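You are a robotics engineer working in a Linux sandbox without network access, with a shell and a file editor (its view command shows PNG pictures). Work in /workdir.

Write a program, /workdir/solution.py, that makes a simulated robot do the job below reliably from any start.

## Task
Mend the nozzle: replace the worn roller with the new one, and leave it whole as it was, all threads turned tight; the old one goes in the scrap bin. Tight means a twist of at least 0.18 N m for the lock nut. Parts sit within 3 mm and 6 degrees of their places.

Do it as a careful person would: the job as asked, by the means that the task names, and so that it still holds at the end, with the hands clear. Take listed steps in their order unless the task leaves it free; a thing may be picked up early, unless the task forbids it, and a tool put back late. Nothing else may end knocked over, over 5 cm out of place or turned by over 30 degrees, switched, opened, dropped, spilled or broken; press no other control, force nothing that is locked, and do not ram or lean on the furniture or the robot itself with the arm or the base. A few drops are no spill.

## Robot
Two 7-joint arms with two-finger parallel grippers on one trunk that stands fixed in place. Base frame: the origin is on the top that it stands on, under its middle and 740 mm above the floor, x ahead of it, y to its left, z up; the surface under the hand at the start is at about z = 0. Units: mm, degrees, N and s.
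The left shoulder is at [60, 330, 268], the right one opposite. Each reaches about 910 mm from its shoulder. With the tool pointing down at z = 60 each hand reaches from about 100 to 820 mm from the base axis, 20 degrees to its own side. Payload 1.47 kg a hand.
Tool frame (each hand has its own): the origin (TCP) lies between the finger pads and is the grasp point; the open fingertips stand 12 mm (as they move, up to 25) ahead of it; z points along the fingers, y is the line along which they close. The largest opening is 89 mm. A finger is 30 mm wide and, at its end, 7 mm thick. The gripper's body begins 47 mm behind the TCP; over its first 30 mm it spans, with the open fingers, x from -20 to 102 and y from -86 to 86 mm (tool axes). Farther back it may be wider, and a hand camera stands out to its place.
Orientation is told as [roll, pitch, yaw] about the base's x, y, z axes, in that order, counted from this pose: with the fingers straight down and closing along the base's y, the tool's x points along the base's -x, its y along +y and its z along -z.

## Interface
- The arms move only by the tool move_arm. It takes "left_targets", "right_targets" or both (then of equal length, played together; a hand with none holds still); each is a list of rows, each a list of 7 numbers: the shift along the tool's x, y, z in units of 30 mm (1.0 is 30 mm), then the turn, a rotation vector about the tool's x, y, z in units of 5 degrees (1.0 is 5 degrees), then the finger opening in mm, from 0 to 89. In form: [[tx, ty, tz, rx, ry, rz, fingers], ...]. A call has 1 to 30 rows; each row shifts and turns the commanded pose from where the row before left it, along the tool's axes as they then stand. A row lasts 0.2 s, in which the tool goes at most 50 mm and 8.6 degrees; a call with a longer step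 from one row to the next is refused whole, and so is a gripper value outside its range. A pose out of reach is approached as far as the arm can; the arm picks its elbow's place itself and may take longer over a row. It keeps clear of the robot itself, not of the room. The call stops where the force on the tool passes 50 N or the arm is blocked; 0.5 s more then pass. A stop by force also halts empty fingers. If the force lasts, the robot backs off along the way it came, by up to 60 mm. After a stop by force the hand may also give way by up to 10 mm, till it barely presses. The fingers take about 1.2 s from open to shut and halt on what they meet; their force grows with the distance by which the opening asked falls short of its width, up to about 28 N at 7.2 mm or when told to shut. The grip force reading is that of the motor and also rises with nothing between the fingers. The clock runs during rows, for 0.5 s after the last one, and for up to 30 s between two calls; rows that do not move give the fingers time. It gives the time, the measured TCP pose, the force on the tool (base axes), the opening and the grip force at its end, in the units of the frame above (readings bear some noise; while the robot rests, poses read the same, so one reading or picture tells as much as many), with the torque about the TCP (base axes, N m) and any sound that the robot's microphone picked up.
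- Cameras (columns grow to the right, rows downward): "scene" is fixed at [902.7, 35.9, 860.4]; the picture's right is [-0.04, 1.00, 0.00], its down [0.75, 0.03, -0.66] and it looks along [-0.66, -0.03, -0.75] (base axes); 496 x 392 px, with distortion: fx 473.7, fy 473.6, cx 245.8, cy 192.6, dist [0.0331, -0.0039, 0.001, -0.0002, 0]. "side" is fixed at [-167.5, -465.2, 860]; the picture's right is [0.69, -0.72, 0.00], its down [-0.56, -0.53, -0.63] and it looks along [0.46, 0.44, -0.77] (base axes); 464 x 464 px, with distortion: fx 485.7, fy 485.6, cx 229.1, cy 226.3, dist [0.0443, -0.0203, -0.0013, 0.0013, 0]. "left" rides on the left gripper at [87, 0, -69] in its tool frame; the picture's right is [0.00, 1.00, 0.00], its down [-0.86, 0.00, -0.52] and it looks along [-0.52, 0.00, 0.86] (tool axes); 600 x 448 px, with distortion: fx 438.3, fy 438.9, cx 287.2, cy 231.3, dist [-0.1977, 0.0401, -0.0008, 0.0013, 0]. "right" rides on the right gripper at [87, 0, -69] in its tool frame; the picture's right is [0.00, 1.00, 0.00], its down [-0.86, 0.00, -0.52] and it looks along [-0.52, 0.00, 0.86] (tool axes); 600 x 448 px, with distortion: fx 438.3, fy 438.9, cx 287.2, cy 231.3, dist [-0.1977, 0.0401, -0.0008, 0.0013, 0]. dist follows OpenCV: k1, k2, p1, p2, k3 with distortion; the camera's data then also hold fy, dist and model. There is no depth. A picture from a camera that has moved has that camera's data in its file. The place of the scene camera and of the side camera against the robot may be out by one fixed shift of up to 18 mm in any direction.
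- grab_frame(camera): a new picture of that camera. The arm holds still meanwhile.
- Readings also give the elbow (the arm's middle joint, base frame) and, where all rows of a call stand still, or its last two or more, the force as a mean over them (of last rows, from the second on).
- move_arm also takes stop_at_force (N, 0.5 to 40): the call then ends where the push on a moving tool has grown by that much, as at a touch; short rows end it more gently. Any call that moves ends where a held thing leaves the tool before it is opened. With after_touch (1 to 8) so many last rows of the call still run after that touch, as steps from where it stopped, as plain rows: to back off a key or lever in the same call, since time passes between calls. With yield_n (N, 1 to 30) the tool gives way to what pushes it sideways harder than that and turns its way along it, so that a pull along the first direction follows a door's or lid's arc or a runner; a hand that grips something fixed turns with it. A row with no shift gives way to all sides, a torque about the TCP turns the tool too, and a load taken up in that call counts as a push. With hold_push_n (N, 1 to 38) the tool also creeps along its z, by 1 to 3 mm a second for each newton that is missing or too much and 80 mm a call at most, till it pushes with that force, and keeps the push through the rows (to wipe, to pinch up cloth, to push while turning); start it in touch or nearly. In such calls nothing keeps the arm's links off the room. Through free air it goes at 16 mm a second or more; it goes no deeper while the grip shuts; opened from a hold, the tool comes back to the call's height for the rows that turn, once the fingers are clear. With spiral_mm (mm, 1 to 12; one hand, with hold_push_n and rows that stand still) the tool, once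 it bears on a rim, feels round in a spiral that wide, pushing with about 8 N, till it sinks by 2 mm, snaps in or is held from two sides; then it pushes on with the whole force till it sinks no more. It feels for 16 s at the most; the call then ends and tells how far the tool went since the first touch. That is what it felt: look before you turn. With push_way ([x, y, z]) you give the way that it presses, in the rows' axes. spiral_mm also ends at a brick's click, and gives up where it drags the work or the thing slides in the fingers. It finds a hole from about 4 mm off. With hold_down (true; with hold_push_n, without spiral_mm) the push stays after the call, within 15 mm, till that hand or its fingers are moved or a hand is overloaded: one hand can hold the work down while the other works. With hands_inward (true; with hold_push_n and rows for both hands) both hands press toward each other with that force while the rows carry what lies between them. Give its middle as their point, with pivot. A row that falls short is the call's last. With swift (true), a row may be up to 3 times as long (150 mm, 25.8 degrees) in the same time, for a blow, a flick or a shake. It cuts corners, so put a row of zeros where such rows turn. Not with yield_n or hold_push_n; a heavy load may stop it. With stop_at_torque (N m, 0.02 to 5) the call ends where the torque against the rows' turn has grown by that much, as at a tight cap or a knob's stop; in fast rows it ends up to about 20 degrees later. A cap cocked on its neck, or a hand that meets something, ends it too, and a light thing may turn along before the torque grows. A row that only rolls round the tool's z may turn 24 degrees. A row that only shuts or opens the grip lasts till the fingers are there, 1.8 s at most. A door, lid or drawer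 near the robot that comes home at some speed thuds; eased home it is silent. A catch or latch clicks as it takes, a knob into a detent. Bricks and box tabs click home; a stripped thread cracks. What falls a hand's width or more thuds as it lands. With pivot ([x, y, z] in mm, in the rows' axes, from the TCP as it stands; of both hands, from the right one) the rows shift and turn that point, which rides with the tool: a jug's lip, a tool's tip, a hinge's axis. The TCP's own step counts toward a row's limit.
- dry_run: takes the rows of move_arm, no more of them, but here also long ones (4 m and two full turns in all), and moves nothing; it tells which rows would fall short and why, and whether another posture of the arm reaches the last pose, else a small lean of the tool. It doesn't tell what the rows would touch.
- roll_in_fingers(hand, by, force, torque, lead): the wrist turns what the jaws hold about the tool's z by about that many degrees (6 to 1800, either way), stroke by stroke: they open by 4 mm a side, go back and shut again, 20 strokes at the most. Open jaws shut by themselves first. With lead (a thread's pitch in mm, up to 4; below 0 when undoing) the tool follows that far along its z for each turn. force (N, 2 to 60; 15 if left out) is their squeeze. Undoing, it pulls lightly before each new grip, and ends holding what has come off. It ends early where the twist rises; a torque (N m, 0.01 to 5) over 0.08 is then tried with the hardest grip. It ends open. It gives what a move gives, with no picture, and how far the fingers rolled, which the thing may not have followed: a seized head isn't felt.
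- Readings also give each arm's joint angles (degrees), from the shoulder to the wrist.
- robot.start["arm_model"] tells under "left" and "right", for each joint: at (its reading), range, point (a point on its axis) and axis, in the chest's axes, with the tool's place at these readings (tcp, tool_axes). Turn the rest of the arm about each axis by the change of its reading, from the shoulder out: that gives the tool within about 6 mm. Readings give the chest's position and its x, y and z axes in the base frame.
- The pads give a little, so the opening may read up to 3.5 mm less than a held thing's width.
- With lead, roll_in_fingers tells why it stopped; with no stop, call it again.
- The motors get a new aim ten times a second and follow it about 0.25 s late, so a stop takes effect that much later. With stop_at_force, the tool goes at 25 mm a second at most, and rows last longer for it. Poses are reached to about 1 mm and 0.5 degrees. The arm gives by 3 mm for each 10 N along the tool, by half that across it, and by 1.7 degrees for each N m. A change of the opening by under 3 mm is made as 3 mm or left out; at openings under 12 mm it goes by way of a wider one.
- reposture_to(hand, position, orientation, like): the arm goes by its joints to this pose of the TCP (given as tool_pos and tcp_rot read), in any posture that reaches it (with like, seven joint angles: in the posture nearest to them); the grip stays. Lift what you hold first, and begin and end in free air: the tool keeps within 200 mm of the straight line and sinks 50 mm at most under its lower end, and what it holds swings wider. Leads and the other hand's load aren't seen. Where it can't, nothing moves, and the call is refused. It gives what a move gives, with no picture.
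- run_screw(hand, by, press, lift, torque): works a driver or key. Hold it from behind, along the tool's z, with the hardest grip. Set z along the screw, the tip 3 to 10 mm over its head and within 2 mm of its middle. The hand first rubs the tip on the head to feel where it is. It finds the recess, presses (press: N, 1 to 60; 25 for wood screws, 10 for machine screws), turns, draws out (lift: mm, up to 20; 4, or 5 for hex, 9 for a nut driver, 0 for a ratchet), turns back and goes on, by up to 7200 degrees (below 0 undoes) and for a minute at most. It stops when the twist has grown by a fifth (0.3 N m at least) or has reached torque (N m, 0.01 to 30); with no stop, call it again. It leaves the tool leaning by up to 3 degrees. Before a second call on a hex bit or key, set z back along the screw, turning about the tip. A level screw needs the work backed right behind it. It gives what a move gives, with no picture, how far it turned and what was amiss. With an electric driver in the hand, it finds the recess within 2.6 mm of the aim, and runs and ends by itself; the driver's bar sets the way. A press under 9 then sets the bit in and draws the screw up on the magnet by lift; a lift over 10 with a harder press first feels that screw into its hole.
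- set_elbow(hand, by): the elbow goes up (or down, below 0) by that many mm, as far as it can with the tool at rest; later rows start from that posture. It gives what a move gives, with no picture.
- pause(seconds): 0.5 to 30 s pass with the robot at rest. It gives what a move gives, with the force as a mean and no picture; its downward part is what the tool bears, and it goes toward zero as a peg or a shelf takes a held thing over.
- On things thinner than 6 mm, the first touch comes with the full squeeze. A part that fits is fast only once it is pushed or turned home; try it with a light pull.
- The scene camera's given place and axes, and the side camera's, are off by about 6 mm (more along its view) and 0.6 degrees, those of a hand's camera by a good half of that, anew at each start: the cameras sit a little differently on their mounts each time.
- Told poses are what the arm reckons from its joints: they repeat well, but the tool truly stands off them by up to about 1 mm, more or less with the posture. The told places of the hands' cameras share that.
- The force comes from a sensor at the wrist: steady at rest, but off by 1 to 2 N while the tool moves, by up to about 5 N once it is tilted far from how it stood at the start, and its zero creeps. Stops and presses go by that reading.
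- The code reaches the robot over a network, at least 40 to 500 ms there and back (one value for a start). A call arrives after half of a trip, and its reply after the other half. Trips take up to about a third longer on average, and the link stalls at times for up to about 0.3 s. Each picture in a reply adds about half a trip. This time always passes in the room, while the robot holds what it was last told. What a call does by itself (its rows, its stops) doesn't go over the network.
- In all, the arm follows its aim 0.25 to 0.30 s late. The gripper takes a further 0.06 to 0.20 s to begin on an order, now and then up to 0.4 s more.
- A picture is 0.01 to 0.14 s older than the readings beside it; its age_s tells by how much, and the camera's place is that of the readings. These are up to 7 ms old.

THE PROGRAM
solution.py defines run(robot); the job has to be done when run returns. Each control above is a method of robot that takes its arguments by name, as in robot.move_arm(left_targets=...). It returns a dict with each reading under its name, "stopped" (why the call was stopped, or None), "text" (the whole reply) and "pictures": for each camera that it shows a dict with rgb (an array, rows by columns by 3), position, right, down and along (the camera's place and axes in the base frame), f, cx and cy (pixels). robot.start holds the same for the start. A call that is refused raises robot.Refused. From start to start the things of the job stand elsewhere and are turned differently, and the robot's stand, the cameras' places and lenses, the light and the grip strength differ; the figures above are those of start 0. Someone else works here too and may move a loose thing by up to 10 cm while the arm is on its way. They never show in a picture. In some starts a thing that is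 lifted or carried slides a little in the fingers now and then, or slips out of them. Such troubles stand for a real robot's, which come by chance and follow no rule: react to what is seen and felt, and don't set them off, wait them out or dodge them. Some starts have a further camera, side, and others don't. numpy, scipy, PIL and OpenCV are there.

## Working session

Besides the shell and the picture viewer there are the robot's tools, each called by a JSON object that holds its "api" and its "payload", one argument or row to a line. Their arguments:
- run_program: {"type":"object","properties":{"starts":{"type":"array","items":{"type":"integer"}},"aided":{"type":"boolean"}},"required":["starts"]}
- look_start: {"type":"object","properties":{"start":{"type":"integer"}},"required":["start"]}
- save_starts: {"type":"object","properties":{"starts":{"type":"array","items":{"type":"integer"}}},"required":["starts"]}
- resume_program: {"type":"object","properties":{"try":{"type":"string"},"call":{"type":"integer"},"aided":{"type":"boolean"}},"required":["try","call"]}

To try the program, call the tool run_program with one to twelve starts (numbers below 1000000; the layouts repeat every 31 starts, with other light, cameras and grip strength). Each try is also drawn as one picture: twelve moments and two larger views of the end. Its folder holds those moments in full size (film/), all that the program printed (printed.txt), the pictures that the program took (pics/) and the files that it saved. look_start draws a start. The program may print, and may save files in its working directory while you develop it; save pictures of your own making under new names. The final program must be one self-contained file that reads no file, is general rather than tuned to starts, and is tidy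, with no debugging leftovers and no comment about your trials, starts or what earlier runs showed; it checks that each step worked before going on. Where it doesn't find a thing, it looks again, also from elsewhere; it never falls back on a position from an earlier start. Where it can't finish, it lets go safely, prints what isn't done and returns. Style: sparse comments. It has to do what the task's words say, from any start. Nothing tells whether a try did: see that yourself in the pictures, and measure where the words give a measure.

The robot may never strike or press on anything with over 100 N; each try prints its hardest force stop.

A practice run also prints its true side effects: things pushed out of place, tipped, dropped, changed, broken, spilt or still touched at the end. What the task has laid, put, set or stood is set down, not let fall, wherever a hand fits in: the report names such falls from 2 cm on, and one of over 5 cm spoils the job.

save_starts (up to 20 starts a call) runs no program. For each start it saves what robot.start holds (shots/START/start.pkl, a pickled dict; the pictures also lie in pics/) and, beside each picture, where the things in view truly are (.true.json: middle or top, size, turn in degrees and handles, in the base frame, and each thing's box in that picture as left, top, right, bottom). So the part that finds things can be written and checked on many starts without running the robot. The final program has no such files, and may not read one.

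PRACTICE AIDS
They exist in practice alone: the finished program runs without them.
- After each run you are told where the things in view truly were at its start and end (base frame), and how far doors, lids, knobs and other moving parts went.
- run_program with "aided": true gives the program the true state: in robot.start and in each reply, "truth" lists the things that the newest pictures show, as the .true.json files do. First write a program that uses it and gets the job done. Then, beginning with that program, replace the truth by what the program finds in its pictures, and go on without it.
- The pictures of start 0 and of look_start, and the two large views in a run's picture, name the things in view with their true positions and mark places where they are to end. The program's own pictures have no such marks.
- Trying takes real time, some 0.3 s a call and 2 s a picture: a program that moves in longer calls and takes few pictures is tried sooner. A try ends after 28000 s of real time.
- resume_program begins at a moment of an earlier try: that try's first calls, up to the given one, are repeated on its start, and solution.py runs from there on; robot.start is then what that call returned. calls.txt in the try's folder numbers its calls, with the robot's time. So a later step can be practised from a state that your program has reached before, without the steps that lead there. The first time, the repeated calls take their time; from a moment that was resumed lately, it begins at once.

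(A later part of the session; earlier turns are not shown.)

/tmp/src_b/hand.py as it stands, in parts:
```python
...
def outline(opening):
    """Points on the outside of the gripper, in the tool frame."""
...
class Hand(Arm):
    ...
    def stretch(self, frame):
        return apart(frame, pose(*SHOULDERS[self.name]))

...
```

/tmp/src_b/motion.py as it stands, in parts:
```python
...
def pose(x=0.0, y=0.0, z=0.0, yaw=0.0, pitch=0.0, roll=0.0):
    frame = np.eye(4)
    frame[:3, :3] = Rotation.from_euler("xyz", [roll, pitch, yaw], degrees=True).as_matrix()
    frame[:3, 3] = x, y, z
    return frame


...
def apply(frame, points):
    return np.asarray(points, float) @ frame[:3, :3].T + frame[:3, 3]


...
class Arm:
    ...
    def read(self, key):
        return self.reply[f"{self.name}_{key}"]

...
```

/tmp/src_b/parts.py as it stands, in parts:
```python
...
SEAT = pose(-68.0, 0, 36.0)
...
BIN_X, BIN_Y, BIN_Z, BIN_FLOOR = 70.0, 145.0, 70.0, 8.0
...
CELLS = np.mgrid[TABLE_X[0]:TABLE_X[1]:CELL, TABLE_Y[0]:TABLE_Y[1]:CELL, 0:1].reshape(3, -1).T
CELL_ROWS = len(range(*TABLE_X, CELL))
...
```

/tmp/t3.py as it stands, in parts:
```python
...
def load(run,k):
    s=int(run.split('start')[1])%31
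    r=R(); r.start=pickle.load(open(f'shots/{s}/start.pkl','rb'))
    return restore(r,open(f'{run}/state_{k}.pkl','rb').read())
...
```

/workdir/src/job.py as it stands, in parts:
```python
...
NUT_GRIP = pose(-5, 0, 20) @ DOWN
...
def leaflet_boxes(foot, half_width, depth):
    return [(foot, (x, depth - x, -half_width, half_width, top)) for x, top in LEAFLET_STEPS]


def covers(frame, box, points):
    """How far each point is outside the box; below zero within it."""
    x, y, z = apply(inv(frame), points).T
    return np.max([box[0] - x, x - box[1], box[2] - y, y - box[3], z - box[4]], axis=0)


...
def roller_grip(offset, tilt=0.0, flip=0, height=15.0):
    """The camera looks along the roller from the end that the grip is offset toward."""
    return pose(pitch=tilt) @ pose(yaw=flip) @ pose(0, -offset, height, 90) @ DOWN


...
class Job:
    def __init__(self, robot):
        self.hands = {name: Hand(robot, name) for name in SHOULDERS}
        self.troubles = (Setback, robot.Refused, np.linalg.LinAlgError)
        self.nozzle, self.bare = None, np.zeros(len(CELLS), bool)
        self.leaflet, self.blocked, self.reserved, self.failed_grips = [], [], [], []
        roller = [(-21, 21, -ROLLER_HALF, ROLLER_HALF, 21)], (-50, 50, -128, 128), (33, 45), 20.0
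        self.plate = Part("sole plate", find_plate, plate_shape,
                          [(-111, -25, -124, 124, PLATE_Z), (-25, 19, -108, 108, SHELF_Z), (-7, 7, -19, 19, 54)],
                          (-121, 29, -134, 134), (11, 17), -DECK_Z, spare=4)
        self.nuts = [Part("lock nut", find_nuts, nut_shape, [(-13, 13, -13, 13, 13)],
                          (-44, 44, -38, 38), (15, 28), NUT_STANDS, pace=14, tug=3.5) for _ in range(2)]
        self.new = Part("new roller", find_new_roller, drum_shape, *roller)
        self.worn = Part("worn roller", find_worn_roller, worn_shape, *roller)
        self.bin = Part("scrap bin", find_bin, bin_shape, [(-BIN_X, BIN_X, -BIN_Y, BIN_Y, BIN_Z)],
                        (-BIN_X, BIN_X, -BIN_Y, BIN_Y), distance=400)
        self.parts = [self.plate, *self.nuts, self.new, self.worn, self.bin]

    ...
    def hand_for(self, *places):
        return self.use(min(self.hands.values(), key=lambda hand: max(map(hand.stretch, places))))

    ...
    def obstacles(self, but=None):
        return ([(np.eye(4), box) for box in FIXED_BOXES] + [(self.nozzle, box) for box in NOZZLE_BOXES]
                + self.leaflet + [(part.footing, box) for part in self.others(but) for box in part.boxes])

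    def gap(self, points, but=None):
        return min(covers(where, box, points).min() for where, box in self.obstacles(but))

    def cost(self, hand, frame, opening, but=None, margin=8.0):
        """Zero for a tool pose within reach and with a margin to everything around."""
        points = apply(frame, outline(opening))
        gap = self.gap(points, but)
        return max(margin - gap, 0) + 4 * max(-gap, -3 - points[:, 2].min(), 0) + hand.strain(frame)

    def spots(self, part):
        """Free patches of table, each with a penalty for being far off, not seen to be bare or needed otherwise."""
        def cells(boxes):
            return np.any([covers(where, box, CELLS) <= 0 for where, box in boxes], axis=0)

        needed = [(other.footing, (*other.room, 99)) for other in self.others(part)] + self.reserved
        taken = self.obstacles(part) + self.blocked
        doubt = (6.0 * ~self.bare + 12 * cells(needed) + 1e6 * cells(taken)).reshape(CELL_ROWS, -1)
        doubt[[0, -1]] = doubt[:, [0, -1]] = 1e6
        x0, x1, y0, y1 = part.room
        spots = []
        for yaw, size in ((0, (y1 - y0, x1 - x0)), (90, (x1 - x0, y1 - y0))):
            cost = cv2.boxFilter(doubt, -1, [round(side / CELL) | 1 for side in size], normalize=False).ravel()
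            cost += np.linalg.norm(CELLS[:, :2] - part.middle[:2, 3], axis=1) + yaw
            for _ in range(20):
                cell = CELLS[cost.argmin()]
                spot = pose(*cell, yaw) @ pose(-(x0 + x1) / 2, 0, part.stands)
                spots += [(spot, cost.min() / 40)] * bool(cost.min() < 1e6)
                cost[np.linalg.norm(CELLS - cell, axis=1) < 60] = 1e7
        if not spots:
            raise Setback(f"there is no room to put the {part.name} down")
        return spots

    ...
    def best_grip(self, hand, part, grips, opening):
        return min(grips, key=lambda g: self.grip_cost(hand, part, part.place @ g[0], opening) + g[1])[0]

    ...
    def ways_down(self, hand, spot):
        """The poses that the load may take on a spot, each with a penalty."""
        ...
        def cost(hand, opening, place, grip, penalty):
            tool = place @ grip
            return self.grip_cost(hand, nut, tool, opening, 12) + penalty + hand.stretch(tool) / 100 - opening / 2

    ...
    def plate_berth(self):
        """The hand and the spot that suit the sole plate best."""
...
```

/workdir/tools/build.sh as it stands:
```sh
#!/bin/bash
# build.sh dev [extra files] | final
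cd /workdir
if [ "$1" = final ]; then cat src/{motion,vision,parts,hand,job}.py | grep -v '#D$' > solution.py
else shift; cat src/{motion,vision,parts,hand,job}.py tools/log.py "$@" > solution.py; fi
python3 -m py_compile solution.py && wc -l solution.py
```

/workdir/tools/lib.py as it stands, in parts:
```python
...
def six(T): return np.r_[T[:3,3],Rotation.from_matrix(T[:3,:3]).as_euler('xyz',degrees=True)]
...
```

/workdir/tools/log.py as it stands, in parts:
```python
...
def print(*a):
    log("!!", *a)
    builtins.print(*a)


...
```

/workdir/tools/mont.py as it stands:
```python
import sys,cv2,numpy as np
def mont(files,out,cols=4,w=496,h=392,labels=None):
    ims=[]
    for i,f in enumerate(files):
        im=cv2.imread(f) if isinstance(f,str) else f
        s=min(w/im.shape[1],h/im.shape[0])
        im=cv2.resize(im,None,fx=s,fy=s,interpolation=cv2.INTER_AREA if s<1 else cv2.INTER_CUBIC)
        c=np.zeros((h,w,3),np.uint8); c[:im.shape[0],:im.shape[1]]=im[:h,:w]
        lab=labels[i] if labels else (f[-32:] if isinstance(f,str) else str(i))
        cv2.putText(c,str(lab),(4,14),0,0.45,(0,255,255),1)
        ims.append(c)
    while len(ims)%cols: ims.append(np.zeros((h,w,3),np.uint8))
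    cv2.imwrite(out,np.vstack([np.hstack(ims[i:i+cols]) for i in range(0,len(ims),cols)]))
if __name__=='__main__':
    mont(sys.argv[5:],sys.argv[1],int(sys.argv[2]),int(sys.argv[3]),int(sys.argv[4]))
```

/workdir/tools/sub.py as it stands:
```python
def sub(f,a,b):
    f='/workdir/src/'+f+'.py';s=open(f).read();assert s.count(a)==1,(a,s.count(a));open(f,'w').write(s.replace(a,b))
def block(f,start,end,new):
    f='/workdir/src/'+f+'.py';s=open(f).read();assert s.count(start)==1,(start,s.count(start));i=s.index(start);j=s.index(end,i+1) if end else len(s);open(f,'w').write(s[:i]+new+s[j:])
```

```bash
cd /workdir && cat > /tmp/pk.py <<'E'
exec(open('/workdir/tools/lib.py').read())
def log(*a): pass
class Rb:
    start=pickle.load(open(sorted(glob.glob('/workdir/shots/*/start.pkl'))[0],'rb')); Refused=KeyError
def job_of(run,name):
    call=[l for l in open(run+'/log.txt') if l.startswith('== '+name)][0].split()[-1]
    s=pickle.load(open(f'{run}/state_{call}.pkl','rb')); job=Job(Rb)
    job.nozzle, job.bare, job.blocked = s["nozzle"], np.unpackbits(s["bare"])[:len(CELLS)].astype(bool), s["blocked"]
    job.leaflet = s.get("leaflet") or leaflet_boxes(job.nozzle @ pose(115), 900, 500)
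    for p, (a, b) in zip(job.parts, s["parts"]): p.place = a
    return job
def pic(job,extra=()):
    im=np.zeros((len(CELLS),3),np.uint8); im[job.bare]=(120,120,120)
    for w,b in job.obstacles(): im[covers(w,b,CELLS)<=0]=(200,80,0)
    for (w,b),c in extra:
        d=covers(w,(*b[:4],99),CELLS); im[(d<=0)&(d>-5)]=c
    return cv2.resize(im.reshape(CELL_ROWS,-1,3),None,fx=2,fy=2,interpolation=cv2.INTER_NEAREST)
def choose(job,hand,grip):
    part=job.new; hand.load,hand.grip,hand.bite=part,grip,40; hand.aim=part.place@grip
    ways=[(job.cost(hand, goal @ hand.grip, hand.bite + 7, part, 8) + penalty + far, goal, spot,far) for spot, far in job.spots(part) for goal, penalty in job.ways_down(hand, spot)]
    return min(ways,key=lambda w:w[0])
if __name__=='__main__':
    ims=[]
    for run in sorted(glob.glob('runs/04[238]_start*')):
        try: job=job_of(run,'scrapping')
        except Exception as e: continue
        if job.new.place is None: continue
        place=job.new.place; hand=min(job.hands.values(),key=lambda h:max(h.stretch(place),h.stretch(job.nozzle@SEAT)))
        grips=[(roller_grip(o,10,f,16),abs(o-30)/20) for o in range(-75,76,15) for f in (0,180)]
        g=job.best_grip(hand,job.new,grips,52)
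        c,goal,spot,far=choose(job,hand,g)
        nxt=job.gap(apply(spot@roller_grip(30),outline(52)),job.new)
        print(run[5:],hand.name[0],'y0 %4.0f'%job.nozzle[1,3],'from',place[:2,3].round(),'to',six(goal)[[0,1,5]].round(),'c %.0f far %.0f gap %.0f'%(c,far,nxt))
        if run.startswith('runs/048'): ims.append(pic(job,[((spot,job.new.room),(0,255,0))]))
    cv2.imwrite('view/pk.png',np.vstack([np.hstack([np.pad(i,((3,3),(3,3),(0,0)),constant_values=255) for i in ims[k:k+2]]) for k in range(0,12,2)]))
E
python3 /tmp/pk.py
```

```text
042_start61 r y0   70 from [ 198. -183.] to [ 364. -272.    0.] c 5 far 5 gap 44
042_start62 r y0   19 from [ 277. -347.] to [ 400. -348.    0.] c 3 far 3 gap 16
042_start63 r y0   20 from [ 263. -237.] to [ 304. -420.    0.] c 5 far 5 gap 95
042_start64 r y0 -130 from [ 181. -487.] to [392. 224.   0.] c 34 far 19 gap -3
042_start65 r y0 -130 from [ 138. -143.] to [112. 104.   0.] c 26 far 20 gap 15
042_start66 r y0   70 from [ 226. -198.] to [ 348. -288.    0.] c 5 far 4 gap 52
042_start67 r y0   70 from [ 154. -173.] to [ 304. -272.    0.] c 5 far 4 gap 95
042_start68 r y0  -30 from [ 231. -290.] to [ 400. -312.    0.] c 5 far 4 gap 18
042_start69 r y0   70 from [ 253. -167.] to [ 312. -320.    0.] c 5 far 4 gap 87
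042_start70 r y0 -131 from [ 225. -471.] to [396. 224.   0.] c 20 far 18 gap 1
042_start71 r y0   70 from [ 282. -299.] to [ 392. -300.    0.] c 3 far 3 gap 22
042_start72 r y0  -80 from [ 301. -429.] to [400. 276.   0.] c 30 far 18 gap 6
043_start109 r y0   20 from [ 227. -295.] to [ 368. -336.    0.] c 4 far 4 gap 39
043_start73 r y0  -29 from [ 292. -357.] to [ 324. -508.   90.] c 11 far 11 gap 19
043_start74 r y0   70 from [ 201. -164.] to [ 300. -336.    0.] c 5 far 5 gap 100
043_start75 r y0  -30 from [ 350. -387.] to [ 192. -508.  -90.] c 18 far 17 gap 75
043_start76 r y0   70 from [ 312. -262.] to [ 312. -420.   90.] c 7 far 6 gap 32
043_start78 r y0   20 from [ 224. -294.] to [ 360. -336.    0.] c 4 far 4 gap 46
043_start79 r y0   20 from [ 435. -255.] to [ 348. -324.    0.] c 3 far 3 gap 52
043_start80 r y0 -130 from [ 317. -445.] to [392. 224.   0.] c 19 far 17 gap -3
043_start81 r y0  -30 from [ 292. -337.] to [ 404. -428.    0.] c 14 far 13 gap 13
043_start87 r y0  -30 from [ 267. -410.] to [ 404. -308.  180.] c 8 far 7 gap 14
043_start89 l y0  170 from [ 158. -164.] to [ 312. -172.    0.] c 5 far 4 gap 87
043_start93 r y0   21 from [ 278. -346.] to [ 404. -348.    0.] c 4 far 3 gap 15
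048_start100 r y0   69 from [ 250. -169.] to [ 312. -320.    0.] c 5 far 4 gap 84
048_start101 r y0 -131 from [ 223. -471.] to [388. 224.   0.] c 25 far 18 gap -7
048_start103 r y0  -80 from [ 301. -428.] to [388. 272.   0.] c 26 far 18 gap -7
048_start104 r y0  -31 from [ 292. -359.] to [ 324. -508.   90.] c 14 far 14 gap 19
048_start105 r y0   69 from [ 204. -163.] to [ 300. -340.    0.] c 5 far 5 gap 99
048_start138 r y0   68 from [ 309. -265.] to [ 308. -428.   90.] c 7 far 6 gap 33
048_start94 r y0   20 from [ 266. -238.] to [ 304. -416.    0.] c 5 far 5 gap 95
048_start95 r y0 -131 from [ 163. -503.] to [392. 224.   0.] c 21 far 19 gap -3
048_start96 r y0 -130 from [ 135. -144.] to [384. 224.   0.] c 22 far 11 gap -10
048_start97 r y0   70 from [ 232. -197.] to [ 332. -304.    0.] c 4 far 4 gap 68
048_start98 r y0   70 from [ 156. -172.] to [ 308. -268.    0.] c 5 far 5 gap 90
048_start99 r y0  -31 from [ 231. -303.] to [ 384. -388.    0.] c 5 far 4 gap 25
```

View /workdir/view/pk.png

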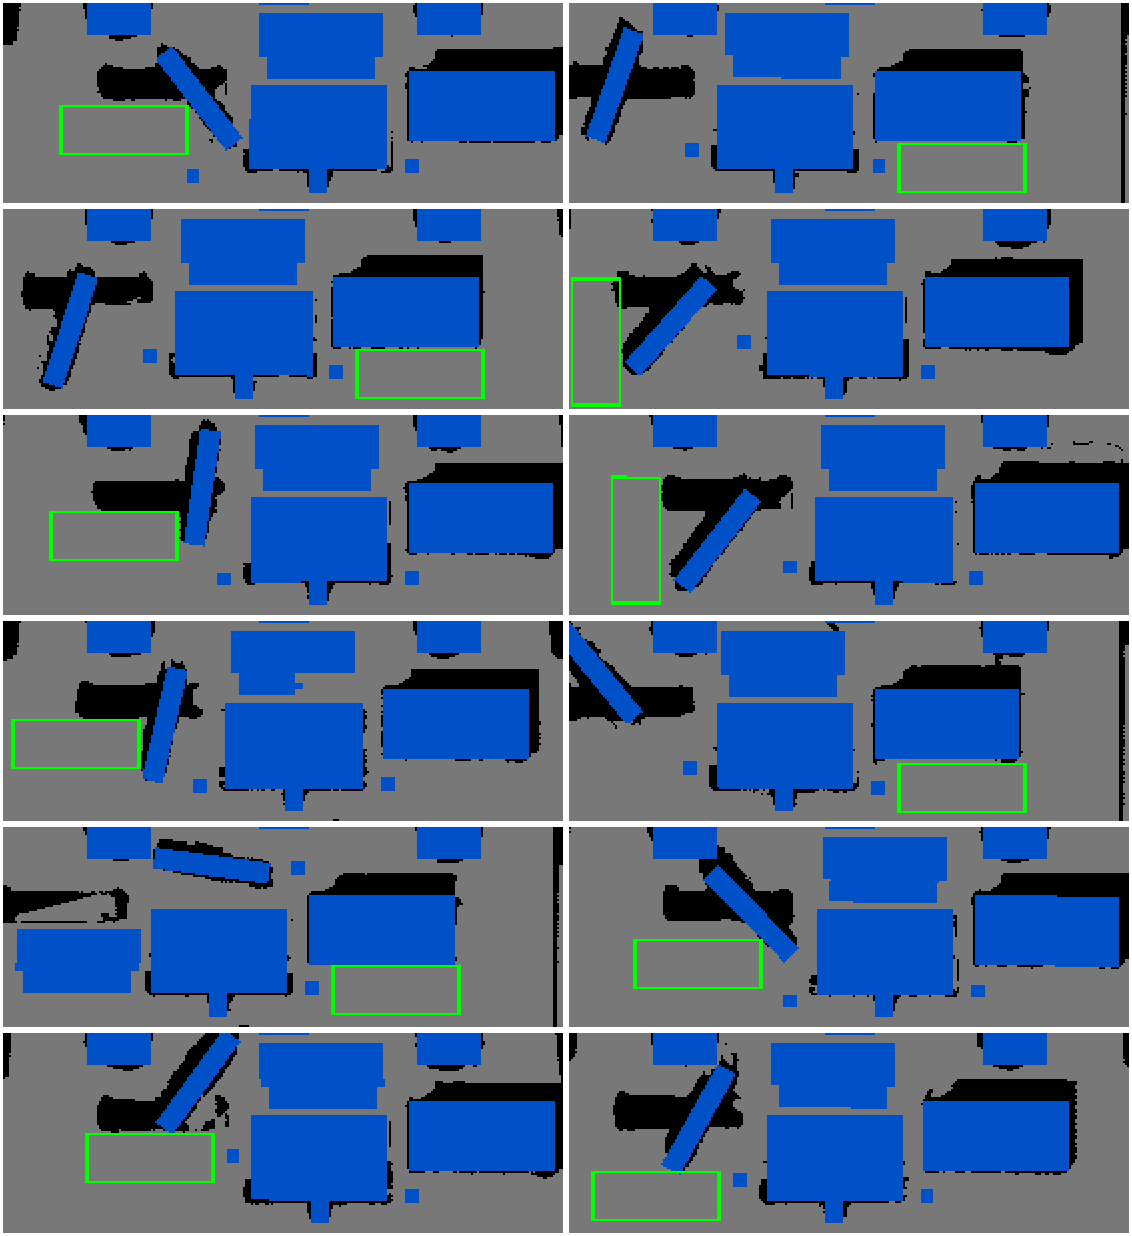

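```bash
cd /workdir && python3 - <<'E'
import cv2,glob,numpy as np
ims=[]
for r in ('048_start101','048_start104'):
    f=sorted(glob.glob(f'runs/{r}/pics/0*_right.png'))[1]
    ims.append(cv2.imread(f))
cv2.imwrite('view/ov.png',np.hstack(ims))
E
```

```text
(no output)
```

View /workdir/view/ov.png

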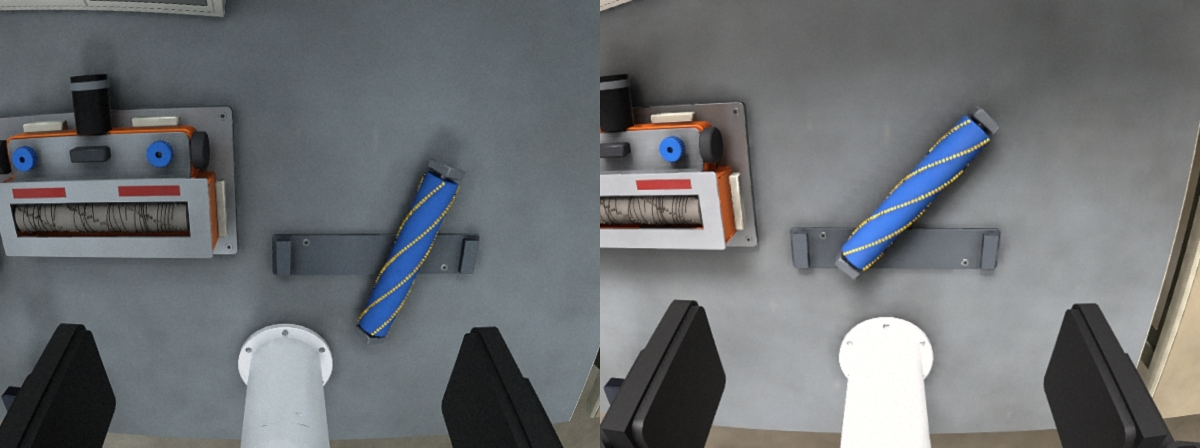

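```bash
cd /workdir && python3 - <<'E'
exec(open('tools/sub.py').read())
sub('job',"(-BIN_X, BIN_X, -BIN_Y, BIN_Y), distance=400)","(-BIN_X - 16, BIN_X + 16, -BIN_Y, BIN_Y), distance=400)")
E
python3 /tmp/pk.py | awk '$4<-70'
cat > /tmp/pk2.py <<'E'
exec(open('/tmp/pk.py').read().split("if __name__")[0])
def plan(run,wide):
    job=job_of(run,'looking')
    job.bin.room=(-BIN_X-wide,BIN_X+wide,-BIN_Y,BIN_Y)
    job.reserved=[(job.plate_berth()[1],(*job.plate.room,99))]
    out=[]
    for nut in job.nuts:
        hand=job.hand_for(nut.place); hand.load,hand.grip,hand.bite=nut,pose(yaw=270)@NUT_GRIP,26; hand.aim=nut.place@hand.grip
        ways=[(job.cost(hand, goal @ hand.grip, 33, nut, 8) + penalty + far, goal) for spot, far in job.spots(nut) for goal, penalty in job.ways_down(hand, spot)]
        c,nut.place=min(ways,key=lambda w:w[0]); out+=[*nut.place[:2,3]]
    job.reserved=[]
    return np.r_[out,job.plate_berth()[1][:2,3]].round()
Job.use=lambda s,h:h
for run in sorted(glob.glob('runs/04[38]_start*')): print(run[5:],plan(run,0),plan(run,16))
E
python3 /tmp/pk2.py
```

```text
042_start64 r y0 -130 from [ 181. -487.] to [400. 224. 180.] c 27 far 19 gap 5
042_start65 r y0 -130 from [ 138. -143.] to [112. 104.   0.] c 26 far 20 gap 15
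042_start70 r y0 -131 from [ 225. -471.] to [400. 224.   0.] c 20 far 18 gap 5
042_start72 r y0  -80 from [ 301. -429.] to [400. 276.   0.] c 30 far 18 gap 6
043_start80 r y0 -130 from [ 317. -445.] to [400. 224.   0.] c 17 far 17 gap 5
048_start101 r y0 -131 from [ 223. -471.] to [400. 224.   0.] c 20 far 18 gap 5
048_start103 r y0  -80 from [ 301. -428.] to [400. 272.   0.] c 26 far 18 gap 5
048_start95 r y0 -131 from [ 163. -503.] to [400. 224.   0.] c 20 far 19 gap 5
048_start96 r y0 -130 from [ 135. -144.] to [400. 224.   0.] c 11 far 11 gap 6
043_start109 [ 364. -168.  384.  208.  190.   20.] [ 364. -168.  400.  208.  190.   20.]
043_start73 [ 352. -216.  384.  156.  190.  -28.] [ 352. -216.  396.  156.  190.  -28.]
043_start74 [ 380. -116.  384.  256.  190.  104.] [ 380. -116.  396.  256.  190.  104.]
043_start75 [ 304. -208.  388.  156.  190.  -28.] [ 304. -208.  400.  156.  190.  -28.]
043_start76 [ 304. -104.  384.  256.  190.   72.] [ 304. -104.  400.  256.  190.   72.]
043_start78 [ 364. -168.  388.  204.  190.   20.] [ 364. -168.  396.  204.  190.   20.]
043_start79 [ 304. -156.  384.  208.  190.   20.] [ 304. -156.  396.  208.  190.   20.]
043_start80 [ 300. -312.  384.   56.  190. -132.] [ 300. -312.  400.   56.  190. -132.]
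043_start81 [ 300. -208.  384.  156.  190.  -32.] [ 300. -208.  396.  156.  190.  -32.]
043_start87 [ 304. -208.  384.  148.  190.  -28.] [ 304. -208.  400.  148.  190.  -28.]
043_start89 [308.  -4. 384. 356. 190. 128.] [308.  -4. 396. 356. 190. 128.]
043_start93 [ 364. -168.  384.  208.  190.   20.] [ 364. -168.  400.  208.  190.   20.]
048_start100 [ 404. -184.  384.  256.  190.   68.] [ 404. -184.  400.  256.  190.   68.]
048_start101 [ 352. -316.  384.   56.  190. -128.] [ 352. -316.  400.   56.  190. -128.]
048_start103 [ 352. -268.  384.  104.  190.  -80.] [ 352. -268.  400.  104.  190.  -80.]
048_start104 [ 324. -212.  384.  156.  190.  -32.] [ 324. -212.  400.  156.  190.  -32.]
048_start105 [ 384. -120.  384.  256.  190.   68.] [ 384. -120.  400.  256.  190.   68.]
048_start138 [ 304. -108.  384.  252.  190.   68.] [ 304. -108.  396.  252.  190.   68.]
048_start94 [ 388. -168.  384.  208.  190.   20.] [ 388. -168.  408.  204.  190.   20.]
048_start95 [ 352. -320.  392.   56.  190. -132.] [ 352. -320.  400.   56.  190. -132.]
048_start96 [ 380.   56.  140.   28.  374. -412.] [ 396.   56.  396.  148.  374. -412.]
048_start97 [ 404. -120.  384.  256.  190.   68.] [ 404. -120.  400.  256.  190.   68.]
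048_start98 [ 304. -104.  384.  256.  190.   76.] [ 304. -104.  400.  256.  190.   76.]
048_start99 [ 352. -220.  384.  156.  190.  -32.] [ 352. -220.  400.  152.  190.  -32.]
```

```bash
cd /workdir && python3 - <<'E'
exec(open('tools/sub.py').read())
sub('job',"(-BIN_X - 16, BIN_X + 16, -BIN_Y, BIN_Y), distance=400)","(-BIN_X, BIN_X, -BIN_Y, BIN_Y), distance=400)")
sub('job',"""        taken = self.obstacles(part) + self.blocked
""","""        if part is self.new:  # the fingers spread wide round it, below the bin's rim
            needed.append((self.bin.footing, (-BIN_X - 16, BIN_X + 16, -BIN_Y, BIN_Y, 99)))
        taken = self.obstacles(part) + self.blocked
""")
E
python3 /tmp/pk.py | awk '$4<-70'; grep -h '!!' runs/04[238]_*/log.txt | sort | uniq -c | sort -rn; grep -B10 -A3 'slipped' runs/048_start94/log.txt | cut -c1-170
```

```text
042_start64 r y0 -130 from [ 181. -487.] to [400. 224. 180.] c 27 far 19 gap 5
042_start65 r y0 -130 from [ 138. -143.] to [112. 104.   0.] c 26 far 20 gap 15
042_start70 r y0 -131 from [ 225. -471.] to [400. 224.   0.] c 20 far 18 gap 5
042_start72 r y0  -80 from [ 301. -429.] to [400. 276.   0.] c 30 far 18 gap 6
043_start80 r y0 -130 from [ 317. -445.] to [400. 224.   0.] c 17 far 17 gap 5
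048_start101 r y0 -131 from [ 223. -471.] to [400. 224.   0.] c 20 far 18 gap 5
048_start103 r y0  -80 from [ 301. -428.] to [400. 272.   0.] c 26 far 18 gap 5
048_start95 r y0 -131 from [ 163. -503.] to [400. 224.   0.] c 20 far 19 gap 5
048_start96 r y0 -130 from [ 135. -144.] to [400. 224.   0.] c 11 far 11 gap 6
     35 !! The nozzle is mended.
     13 !! Setback: the new roller is not to be seen.
      9 !! Setback: the fingers can't get at the new roller.
      4 !! Setback: the fingers can't get at the sole plate.
      3 !! Setback: the new roller slipped out of the fingers.
      3 !! Setback: the lock nut slipped out of the fingers.
      3 !! Setback: the fingers missed the lock nut.
      2 !! Setback: the right hand was held up (out of reach).
      1 !! Setback: the new roller has moved.
      1 !! Setback: the new roller doesn't find its slot.
      1 !! Setback: the fingers missed the new roller.
      1 !! Not done: putting in the new roller, putting back the sole plate, tightening the right lock nut, tightening the left lock nut.
bin -0.15 [l t499 p 265.1 343.6 43.9 F -0 -0 -0 T 0.11 0 0.02 w39.6 STOP]
loc scrap bin <265.3 344.7 -2.4 / -0 0 0> 0.87
loc worn roller <265.4 342.1 27.1 / 0 0 -0.2> 0.91
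== scrapping the worn roller 510.9 call 256
loc new roller <263.8 -239.9 22.3 / 1.4 0 76.9> 0.75
roll 30.61
hover new roller (0.7 -0.3 0.6) 0.76
pick new roller [r t529 p 294.8 -242.6 38.8 F 1 0 1 T 0.03 0.1 -0.01 w51.4] 37.91
grip <-4.8 -29.9 17.1 / -164.3 0 -90>
slip [r t535 p 294.8 -242.5 109.9 F 0 0 0 T 0 0.06 -0.02 w31.1 STOP] stopped in row 15 (right hand): the held thing left the tool; the commanded pose is now the measured 
!! Setback: the new roller slipped out of the fingers.
elbow [r t538 p 294.5 -242.6 125.1 F 0 0 0 T 0 0.06 -0.01 w38.5] (-87 -211 498.1) (-25.7 -44.4 55.8 158.1 25.9 63.6 16.5)
loc new roller <270.2 -244.7 22.9 / 1.7 30.9 80> 0.75
roll -31.19
```

```bash
cd /workdir && grep -B3 -A0 "can't get at" runs/04[23]_*/log.txt | grep -v 'hover\|shell' | cut -c6-190
```

```text
042_start67/log.txt-loc sole plate <351.1 70.2 -0.4 / -0.1 -0 0.4> 1
042_start67/log.txt-pick sole plate [l t420 p 349.6 69.7 79.1 F -1 1 3 T 0.02 0.01 0.01 w17.6] 64.1
042_start67/log.txt:!! Setback: the fingers can't get at the sole plate.

042_start69/log.txt-pick sole plate [l t614 p 189 69.8 44.1 F 0 0 -0 T -0.06 0.02 0.01 w17.6] 29.35
042_start69/log.txt:!! Setback: the fingers can't get at the sole plate.

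042_start71/log.txt-roll -24.57
042_start71/log.txt-pick new roller [r t532 p 297.4 -362.9 97.3 F 0 1 -0 T -0.13 0.04 -0.03 w51.9] 36.58
042_start71/log.txt:!! Setback: the fingers can't get at the new roller.

042_start71/log.txt-pick new roller [r t609 p 392 -317.4 60.8 F 1 0 0 T -0.15 0.04 -0.02 w51.9] 33.37
042_start71/log.txt:!! Setback: the fingers can't get at the new roller.

042_start71/log.txt-pick sole plate [l t730 p 186.5 69.6 45.8 F -1 -1 0 T 0.14 -0.11 0.02 w17.6] 20.27
042_start71/log.txt:!! Setback: the fingers can't get at the sole plate.

043_start75/log.txt-elbow [r t561 p 270.3 -29.8 221.9 F 0 0 -0 T -0.03 0 0.01 w88.5] (-156 -297 470.2) (2.9 -52.1 57.4 148.3 28.1 52.2 38.3)
043_start75/log.txt-pick new roller [r t572 p 223.4 -509.8 63.7 F -1 0 -1 T -0.05 -0.07 0.01 w51.5] 34.02
043_start75/log.txt:!! Setback: the fingers can't get at the new roller.

043_start78/log.txt-roll 0.97
043_start78/log.txt-pick new roller [l t561 p 284.6 -14 68.4 F 0 -0 0 T 0.02 0.08 0.01 w51.7] 59.97
043_start78/log.txt:!! Setback: the fingers can't get at the new roller.

043_start78/log.txt-pick sole plate [l t626 p 188.4 20.7 45.3 F 0 0 -0 T -0.01 0.07 0 w18.1] 30.69
043_start78/log.txt:!! Setback: the fingers can't get at the sole plate.
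```

```bash
cd /workdir && tools/build.sh final && python3 tools/lint.py | grep -v comment; cp solution.py tools/final_c.py; diff tools/final_b.py solution.py; grep -n "log(\|mark(\|open(" solution.py
```

```text
1483 solution.py
unused local held_plate_shape {'_camera'}
unused def run
unused attrs set()
756c756
<         self.place = self.view = None
---
>         self.place, self.views = None, []
856a857,858
>         if part is self.new:  # the fingers spread wide round it, below the bin's rim
>             needed.append((self.bin.footing, (-BIN_X - 16, BIN_X + 16, -BIN_Y, BIN_Y, 99)))
943c945
<                     part.place, part.view = place, view
---
>                     part.place, part.views = place, views
992,993c994,996
<         frames = [pose(*middle[:3, 3], stop + turn) for turn in (90, 180, 270)]
<         frames += [pose(*apply(self.nozzle, (-25, y, 140)), stop + 270) for y in (-60, 60)]
---
>         frames = [pose(*middle[:3, 3], stop + turn) @ DOWN for turn in (90, 180, 270)]
>         frames += [pose(*apply(self.nozzle, (-25, y, 140)), stop + 270) @ DOWN for y in (-60, 60)]
>         frames += [outlook(at_height(middle, PLATE_Z), 280, stop + turn, 8) for turn in (255, 195)]
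996c999
<             hand.travel(frame @ DOWN, opening=89)
---
>             hand.travel(frame, opening=89)
1282a1286,1292
>     def seated(self, nut, side):
>         """Whether the nut is down on the plate; both are measured in the same pictures, so their errors cancel."""
>         place = self.locate(nut)
>         plate, score = fit(nut.views, plate_shape, self.nozzle, (8, 8, 8, 0.01, 0.01, 3))
>         height = place[2, 3] - (plate[2, 3] if score > 0.5 else 0)
>         return apart(place, self.stud(side)) < 8 and height < (NUT_SEATED + NUT_LOOSE) / 2
> 
1292c1302
<         return self.locate(nut)[2, 3] < NUT_SEATED + 1.5
---
>         return self.seated(nut, side)
1324c1334
<         if apart(place, self.nozzle) < 3 and abs(place[2, 3]) < 1.5 and lean(place) < 1.2:
---
>         if apart(place, self.nozzle) < 5 and place[2, 3] < 3 and lean(place) < 1.5:
1387c1397
<         if np.linalg.norm(place[:3, 3] - seat[:3, 3]) < 3.5 and abs(place[:3, 1] @ seat[:3, 1]) > math.cos(0.03):
---
>         if np.linalg.norm(place[:3, 3] - seat[:3, 3]) < 5.5 and abs(place[:3, 1] @ seat[:3, 1]) > math.cos(0.03):
1389c1399
<         square = squared(new.view, place)
---
>         square = squared(new.views[-1], place)
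554:    light = np.log(rgb.mean(2))
```

{"api": "run_program", "payload": {
  "starts": [110,111,112,113,114,115,116,117,118,119,120,121]
}}

```text
start 110: the program ran to its end; ended at 1004 s after 503 calls; force stops 0; side effects: none; picture: runs/049_start110/film.png
truly, at the start (base frame, mm): new roller middle [437.0, -265.0, 20.0], turned 97.0 degrees; sole plate middle [306.0, 20.0, 45.0], turned -90.0 degrees; lock nut middle [352.0, 96.0, 46.0], turned -90.0 degrees; lock nut middle [352.0, -56.0, 46.0], turned -90.0 degrees; worn roller middle [284.0, 20.0, 36.0], turned -90.0 degrees; scrap bin top [265.0, 345.0, 8.0], turned -90.0 degrees; leaflet middle [605.0, 22.0, 133.0], turned -86.0 degrees; turbo nozzle middle [339.0, 20.0, 31.0], turned -90.0 degrees; scrap bin middle [265.0, 345.0, 35.0], turned -90.0 degrees
truly, at the end (base frame, mm): new roller middle [284.0, 20.0, 36.0], turned 90.0 degrees; sole plate middle [305.0, 20.0, 45.0], turned -90.0 degrees; lock nut middle [351.0, 96.0, 46.0], turned 69.0 degrees; lock nut middle [351.0, -56.0, 46.0], turned -107.0 degrees; worn roller middle [266.0, 344.0, 28.0], turned 90.0 degrees; scrap bin top [265.0, 345.0, 8.0], turned -90.0 degrees; scrap bin middle [265.0, 345.0, 35.0], turned -90.0 degrees
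The nozzle is mended.

start 111: the program ran to its end; ended at 1288 s after 673 calls; force stops 0; side effects: none; picture: runs/049_start111/film.png
truly, at the start (base frame, mm): new roller middle [316.0, -445.0, 22.0], turned -146.0 degrees; sole plate middle [306.0, -130.0, 45.0], turned -90.0 degrees; lock nut middle [352.0, -54.0, 46.0], turned -90.0 degrees; lock nut middle [352.0, -206.0, 46.0], turned -90.0 degrees; worn roller middle [284.0, -130.0, 36.0], turned -90.0 degrees; scrap bin top [265.0, 195.0, 8.0], turned -90.0 degrees; turbo nozzle middle [338.0, -130.0, 31.0], turned -90.0 degrees; scrap bin middle [265.0, 195.0, 35.0], turned -90.0 degrees; leaflet middle [609.0, -150.0, 133.0], turned -100.0 degrees
truly, at the end (base frame, mm): new roller middle [283.0, -131.0, 36.0], turned 90.0 degrees; sole plate middle [304.0, -131.0, 45.0], turned -90.0 degrees; lock nut middle [351.0, -55.0, 46.0], turned -21.0 degrees; lock nut middle [351.0, -207.0, 46.0], turned -139.0 degrees; worn roller middle [267.0, 197.0, 29.0], turned -90.0 degrees; scrap bin top [265.0, 195.0, 8.0], turned -90.0 degrees; scrap bin middle [265.0, 195.0, 35.0], turned -90.0 degrees
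Setback: the lock nut slipped out of the fingers.
Setback: the sole plate doesn't find its studs.
The nozzle is mended.

start 112: the program ran to its end; ended at 985 s after 520 calls; force stops 0; side effects: none; picture: runs/049_start112/film.png
truly, at the start (base frame, mm): new roller middle [292.0, -336.0, 23.0], turned 31.0 degrees; sole plate middle [306.0, -30.0, 45.0], turned -90.0 degrees; lock nut middle [352.0, 46.0, 46.0], turned -90.0 degrees; lock nut middle [352.0, -106.0, 46.0], turned -90.0 degrees; worn roller middle [284.0, -30.0, 36.0], turned -90.0 degrees; scrap bin top [265.0, 295.0, 8.0], turned -90.0 degrees; leaflet middle [574.0, 60.0, 133.0], turned -92.0 degrees; turbo nozzle middle [338.0, -30.0, 31.0], turned -90.0 degrees; scrap bin middle [265.0, 295.0, 35.0], turned -90.0 degrees
truly, at the end (base frame, mm): new roller middle [285.0, -29.0, 36.0], turned 90.0 degrees; sole plate middle [306.0, -29.0, 45.0], turned -90.0 degrees; lock nut middle [353.0, 47.0, 46.0], turned 133.0 degrees; lock nut middle [353.0, -105.0, 46.0], turned -118.0 degrees; worn roller middle [266.0, 297.0, 28.0], turned -90.0 degrees; scrap bin top [265.0, 295.0, 8.0], turned -90.0 degrees; scrap bin middle [265.0, 295.0, 35.0], turned -90.0 degrees
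The nozzle is mended.

start 113: the program ran to its end; ended at 1001 s after 493 calls; force stops 0; side effects: none; picture: runs/049_start113/film.png
truly, at the start (base frame, mm): new roller middle [339.0, -344.0, 22.0], turned 21.0 degrees; sole plate middle [306.0, -130.0, 45.0], turned -90.0 degrees; lock nut middle [352.0, -54.0, 46.0], turned -90.0 degrees; lock nut middle [352.0, -206.0, 46.0], turned -90.0 degrees; worn roller middle [284.0, -130.0, 36.0], turned -90.0 degrees; scrap bin top [265.0, 195.0, 8.0], turned -90.0 degrees; leaflet middle [600.0, -107.0, 133.0], turned -85.0 degrees; turbo nozzle middle [339.0, -130.0, 31.0], turned -90.0 degrees; scrap bin middle [265.0, 195.0, 35.0], turned -90.0 degrees
truly, at the end (base frame, mm): new roller middle [284.0, -129.0, 36.0], turned -91.0 degrees; sole plate middle [306.0, -129.0, 45.0], turned -90.0 degrees; lock nut middle [353.0, -54.0, 46.0], turned -120.0 degrees; lock nut middle [351.0, -206.0, 46.0], turned -118.0 degrees; worn roller middle [265.0, 207.0, 28.0], turned -90.0 degrees; scrap bin middle [265.0, 195.0, 35.0], turned -90.0 degrees
Setback: the fingers missed the sole plate.
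The nozzle is mended.

start 114: the program ran to its end; ended at 1045 s after 499 calls; force stops 0; side effects: none; picture: runs/049_start114/film.png
truly, at the start (base frame, mm): new roller middle [295.0, -324.0, 23.0], turned -150.0 degrees; sole plate middle [306.0, -30.0, 45.0], turned -90.0 degrees; lock nut middle [352.0, 46.0, 46.0], turned -90.0 degrees; lock nut middle [352.0, -106.0, 46.0], turned -90.0 degrees; worn roller middle [284.0, -30.0, 36.0], turned -90.0 degrees; scrap bin top [265.0, 295.0, 8.0], turned -90.0 degrees; leaflet middle [580.0, 48.0, 133.0], turned -85.0 degrees; turbo nozzle middle [338.0, -30.0, 31.0], turned -90.0 degrees; scrap bin middle [265.0, 295.0, 35.0], turned -90.0 degrees
truly, at the end (base frame, mm): new roller middle [284.0, -31.0, 36.0], turned -90.0 degrees; sole plate middle [304.0, -31.0, 45.0], turned -90.0 degrees; lock nut middle [351.0, 45.0, 46.0], turned -111.0 degrees; lock nut middle [351.0, -107.0, 46.0], turned 61.0 degrees; worn roller middle [265.0, 296.0, 28.0], turned -90.0 degrees; scrap bin top [265.0, 295.0, 8.0], turned -90.0 degrees; scrap bin middle [265.0, 295.0, 35.0], turned -90.0 degrees
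Setback: the fingers missed the lock nut.
The nozzle is mended.

start 115: the program ran to its end; ended at 967 s after 499 calls; force stops 0; side effects: none; picture: runs/049_start115/film.png
truly, at the start (base frame, mm): new roller middle [260.0, -354.0, 23.0], turned 146.0 degrees; sole plate middle [306.0, -80.0, 45.0], turned -90.0 degrees; lock nut middle [352.0, -4.0, 46.0], turned -90.0 degrees; lock nut middle [352.0, -156.0, 46.0], turned -90.0 degrees; worn roller middle [284.0, -80.0, 36.0], turned -90.0 degrees; scrap bin top [265.0, 245.0, 8.0], turned -90.0 degrees; leaflet middle [569.0, -52.0, 133.0], turned -87.0 degrees; turbo nozzle middle [338.0, -80.0, 31.0], turned -90.0 degrees; scrap bin middle [265.0, 245.0, 35.0], turned -90.0 degrees
truly, at the end (base frame, mm): new roller middle [283.0, -80.0, 36.0], turned -90.0 degrees; sole plate middle [304.0, -80.0, 45.0], turned -90.0 degrees; lock nut middle [352.0, -4.0, 46.0], turned -110.0 degrees; lock nut middle [351.0, -156.0, 46.0], turned 55.0 degrees; worn roller middle [264.0, 245.0, 28.0], turned -91.0 degrees; scrap bin top [265.0, 245.0, 8.0], turned -90.0 degrees; scrap bin middle [265.0, 245.0, 35.0], turned -90.0 degrees
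The nozzle is mended.

start 116: the program ran to its end; ended at 1373 s after 605 calls; force stops 2, the hardest at 76 N; side effects: none; picture: runs/049_start116/film.png
truly, at the start (base frame, mm): new roller middle [284.0, -301.0, 23.0], turned 142.0 degrees; sole plate middle [306.0, 20.0, 45.0], turned -90.0 degrees; lock nut middle [352.0, 96.0, 46.0], turned -90.0 degrees; lock nut middle [352.0, -56.0, 46.0], turned -90.0 degrees; worn roller middle [284.0, 20.0, 36.0], turned -90.0 degrees; scrap bin top [265.0, 345.0, 8.0], turned -90.0 degrees; turbo nozzle middle [339.0, 20.0, 31.0], turned -90.0 degrees; scrap bin middle [265.0, 345.0, 35.0], turned -90.0 degrees; leaflet middle [606.0, 123.0, 133.0], turned -100.0 degrees
truly, at the end (base frame, mm): new roller middle [284.0, 21.0, 36.0], turned -90.0 degrees; sole plate middle [305.0, 20.0, 45.0], turned -90.0 degrees; lock nut middle [352.0, 96.0, 46.0], turned -126.0 degrees; lock nut middle [351.0, -56.0, 46.0], turned 133.0 degrees; worn roller middle [264.0, 345.0, 28.0], turned 90.0 degrees; scrap bin top [265.0, 345.0, 8.0], turned -90.0 degrees; scrap bin middle [265.0, 345.0, 35.0], turned -90.0 degrees
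Setback: the fingers missed the lock nut.
Setback: the lock nut is caught.
Setback: the lock nut slipped out of the fingers.
Setback: the lock nut slipped out of the fingers.
The nozzle is mended.

start 117: the program ran to its end; ended at 1143 s after 499 calls; force stops 0; side effects: none; picture: runs/049_start117/film.png
truly, at the start (base frame, mm): new roller middle [258.0, -277.0, 24.0], turned 180.0 degrees; sole plate middle [306.0, -30.0, 45.0], turned -90.0 degrees; lock nut middle [352.0, 46.0, 46.0], turned -90.0 degrees; lock nut middle [352.0, -106.0, 46.0], turned -90.0 degrees; worn roller middle [284.0, -30.0, 36.0], turned -90.0 degrees; scrap bin top [265.0, 295.0, 8.0], turned -90.0 degrees; leaflet middle [581.0, -65.0, 133.0], turned -83.0 degrees; scrap bin middle [265.0, 295.0, 35.0], turned -90.0 degrees; turbo nozzle middle [338.0, -30.0, 31.0], turned -90.0 degrees
truly, at the end (base frame, mm): new roller middle [284.0, -30.0, 36.0], turned -90.0 degrees; sole plate middle [305.0, -29.0, 45.0], turned -90.0 degrees; lock nut middle [352.0, 47.0, 46.0], turned 77.0 degrees; lock nut middle [351.0, -106.0, 46.0], turned -157.0 degrees; worn roller middle [266.0, 296.0, 28.0], turned -90.0 degrees; scrap bin top [265.0, 295.0, 8.0], turned -90.0 degrees; scrap bin middle [265.0, 295.0, 35.0], turned -90.0 degrees
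The nozzle is mended.

start 118: the program ran to its end; ended at 995 s after 519 calls; force stops 0; side effects: none; picture: runs/049_start118/film.png
truly, at the start (base frame, mm): new roller middle [267.0, -411.0, 23.0], turned -24.0 degrees; sole plate middle [306.0, -30.0, 45.0], turned -90.0 degrees; lock nut middle [352.0, 46.0, 46.0], turned -90.0 degrees; lock nut middle [352.0, -106.0, 46.0], turned -90.0 degrees; worn roller middle [284.0, -30.0, 36.0], turned -90.0 degrees; scrap bin top [265.0, 295.0, 8.0], turned -90.0 degrees; turbo nozzle middle [338.0, -30.0, 31.0], turned -90.0 degrees; scrap bin middle [265.0, 295.0, 35.0], turned -90.0 degrees; leaflet middle [633.0, -86.0, 133.0], turned -91.0 degrees
truly, at the end (base frame, mm): new roller middle [283.0, -31.0, 36.0], turned 90.0 degrees; sole plate middle [304.0, -30.0, 45.0], turned -90.0 degrees; lock nut middle [351.0, 46.0, 46.0], turned 66.0 degrees; lock nut middle [351.0, -106.0, 46.0], turned 63.0 degrees; worn roller middle [266.0, 297.0, 28.0], turned -90.0 degrees; scrap bin top [265.0, 295.0, 8.0], turned -90.0 degrees; scrap bin middle [265.0, 295.0, 35.0], turned -90.0 degrees
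Setback: the sole plate slipped out of the fingers.
Setback: the new roller slipped out of the fingers.
The nozzle is mended.

start 119: the program ran to its end; ended at 1266 s after 646 calls; force stops 0; side effects: none; picture: runs/049_start119/film.png
truly, at the start (base frame, mm): new roller middle [278.0, -144.0, 20.0], turned 177.0 degrees; sole plate middle [306.0, 20.0, 45.0], turned -90.0 degrees; lock nut middle [352.0, 96.0, 46.0], turned -90.0 degrees; lock nut middle [352.0, -56.0, 46.0], turned -90.0 degrees; worn roller middle [284.0, 20.0, 36.0], turned -90.0 degrees; scrap bin top [265.0, 345.0, 8.0], turned -90.0 degrees; leaflet middle [579.0, 69.0, 133.0], turned -89.0 degrees; turbo nozzle middle [339.0, 20.0, 31.0], turned -90.0 degrees; scrap bin middle [265.0, 345.0, 35.0], turned -90.0 degrees
truly, at the end (base frame, mm): new roller middle [284.0, 20.0, 36.0], turned -90.0 degrees; sole plate middle [305.0, 20.0, 45.0], turned -90.0 degrees; lock nut middle [352.0, 96.0, 46.0], turned -115.0 degrees; lock nut middle [351.0, -56.0, 46.0], turned -144.0 degrees; worn roller middle [268.0, 344.0, 28.0], turned 90.0 degrees; scrap bin top [265.0, 345.0, 8.0], turned -90.0 degrees; scrap bin middle [265.0, 345.0, 35.0], turned -90.0 degrees
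Setback: the sole plate is not to be seen.
Setback: the sole plate is not to be seen.
The nozzle is mended.

start 120: the program ran to its end; ended at 1373 s after 618 calls; force stops 0; side effects: none; picture: runs/049_start120/film.png
truly, at the start (base frame, mm): new roller middle [159.0, -163.0, 23.0], turned -33.0 degrees; sole plate middle [306.0, 170.0, 45.0], turned -90.0 degrees; lock nut middle [352.0, 246.0, 46.0], turned -90.0 degrees; lock nut middle [352.0, 94.0, 46.0], turned -90.0 degrees; worn roller middle [284.0, 170.0, 36.0], turned -90.0 degrees; scrap bin top [265.0, 495.0, 8.0], turned -90.0 degrees; leaflet middle [620.0, 129.0, 133.0], turned -89.0 degrees; turbo nozzle middle [339.0, 170.0, 31.0], turned -90.0 degrees; scrap bin middle [265.0, 495.0, 35.0], turned -90.0 degrees
truly, at the end (base frame, mm): new roller middle [283.0, 170.0, 36.0], turned -90.0 degrees; sole plate middle [305.0, 171.0, 45.0], turned -90.0 degrees; lock nut middle [351.0, 246.0, 46.0], turned -113.0 degrees; lock nut middle [351.0, 94.0, 46.0], turned 52.0 degrees; worn roller middle [266.0, 494.0, 28.0], turned 90.0 degrees; scrap bin top [265.0, 495.0, 8.0], turned -90.0 degrees; scrap bin middle [265.0, 495.0, 35.0], turned -90.0 degrees
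Setback: the fingers can't get at the new roller.
Setback: the new roller doesn't find its slot.
Setback: the fingers can't get at the new roller.
The nozzle is mended.

start 121: the program ran to its end; ended at 1147 s after 529 calls; force stops 0; side effects: none; picture: runs/049_start121/film.png
truly, at the start (base frame, mm): new roller middle [276.0, -304.0, 23.0], turned 34.0 degrees; sole plate middle [306.0, -30.0, 45.0], turned -90.0 degrees; lock nut middle [352.0, 46.0, 46.0], turned -90.0 degrees; lock nut middle [352.0, -106.0, 46.0], turned -90.0 degrees; worn roller middle [284.0, -30.0, 36.0], turned -90.0 degrees; scrap bin top [265.0, 295.0, 8.0], turned -90.0 degrees; leaflet middle [558.0, -100.0, 133.0], turned -91.0 degrees; turbo nozzle middle [339.0, -30.0, 31.0], turned -90.0 degrees; scrap bin middle [265.0, 295.0, 35.0], turned -90.0 degrees
truly, at the end (base frame, mm): new roller middle [285.0, -29.0, 36.0], turned 90.0 degrees; sole plate middle [306.0, -28.0, 45.0], turned -90.0 degrees; lock nut middle [352.0, 47.0, 46.0], turned 77.0 degrees; lock nut middle [353.0, -105.0, 46.0], turned -121.0 degrees; worn roller middle [267.0, 295.0, 28.0], turned -90.0 degrees; scrap bin top [265.0, 295.0, 8.0], turned -90.0 degrees; scrap bin middle [265.0, 295.0, 35.0], turned -90.0 degrees
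The nozzle is mended.
```

```bash
cd /workdir; cat runs/049_start116/calls.txt | awk '{print}' | grep -n -i 'stop\|force' | head; head -3 runs/049_start116/calls.txt; ls runs/049_start116/film runs/049_start116 ; ls runs/049_start116/pics | grep png | tr '\n' ' '
```

```text
1 5.3 s move_arm
2 6.9 s move_arm
3 12.6 s move_arm
runs/049_start116:
calls.txt
film
film.png
pics
printed.txt
solution.py

runs/049_start116/film:
00_0s.png
01_41s.png
02_99s.png
03_148s.png
04_208s.png
05_321s.png
06_447s.png
07_691s.png
08_811s.png
09_957s.png
10_1178s.png
11_1373s.png
000_left.png 000_right.png 000_scene.png 000_side.png 006_right.png 011_left.png 013_left.png 016_left.png 018_left.png 021_left.png 023_left.png 025_left.png 028_left.png 030_left.png 034_right.png 037_right.png 039_right.png 042_right.png 044_right.png 046_right.png 049_right.png 051_right.png 054_right.png 056_right.png 134_right.png 139_right.png 143_left.png 145_left.png 147_left.png 221_left.png 223_left.png 225_left.png 227_left.png 229_left.png 241_left.png 244_left.png 246_left.png 248_left.png 250_left.png 252_left.png 254_left.png 257_left.png 259_left.png 265_left.png 268_left.png 275_left.png 277_left.png 279_left.png 281_left.png 285_right.png 287_right.png 289_right.png 293_right.png 300_right.png 318_left.png 320_left.png 322_left.png 324_left.png 327_left.png 329_left.png 332_left.png 338_left.png 348_left.png 350_left.png 355_right.png 357_right.png 360_right.png 366_right.png 368_right.png 373_right.png 388_right.png 390_right.png 396_left.png 406_right.png 408_right.png 412_right.png 425_right.png 427_right.png 431_right.png 445_right.png 447_right.png 451_right.png 465_right.png 467_right.png 470_right.png 476_right.png 483_right.png 567_right.png 569_right.png 572_left.png 574_left.png 577_left.png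 583_left.png 592_left.png 662_left.png 664_left.png 
```

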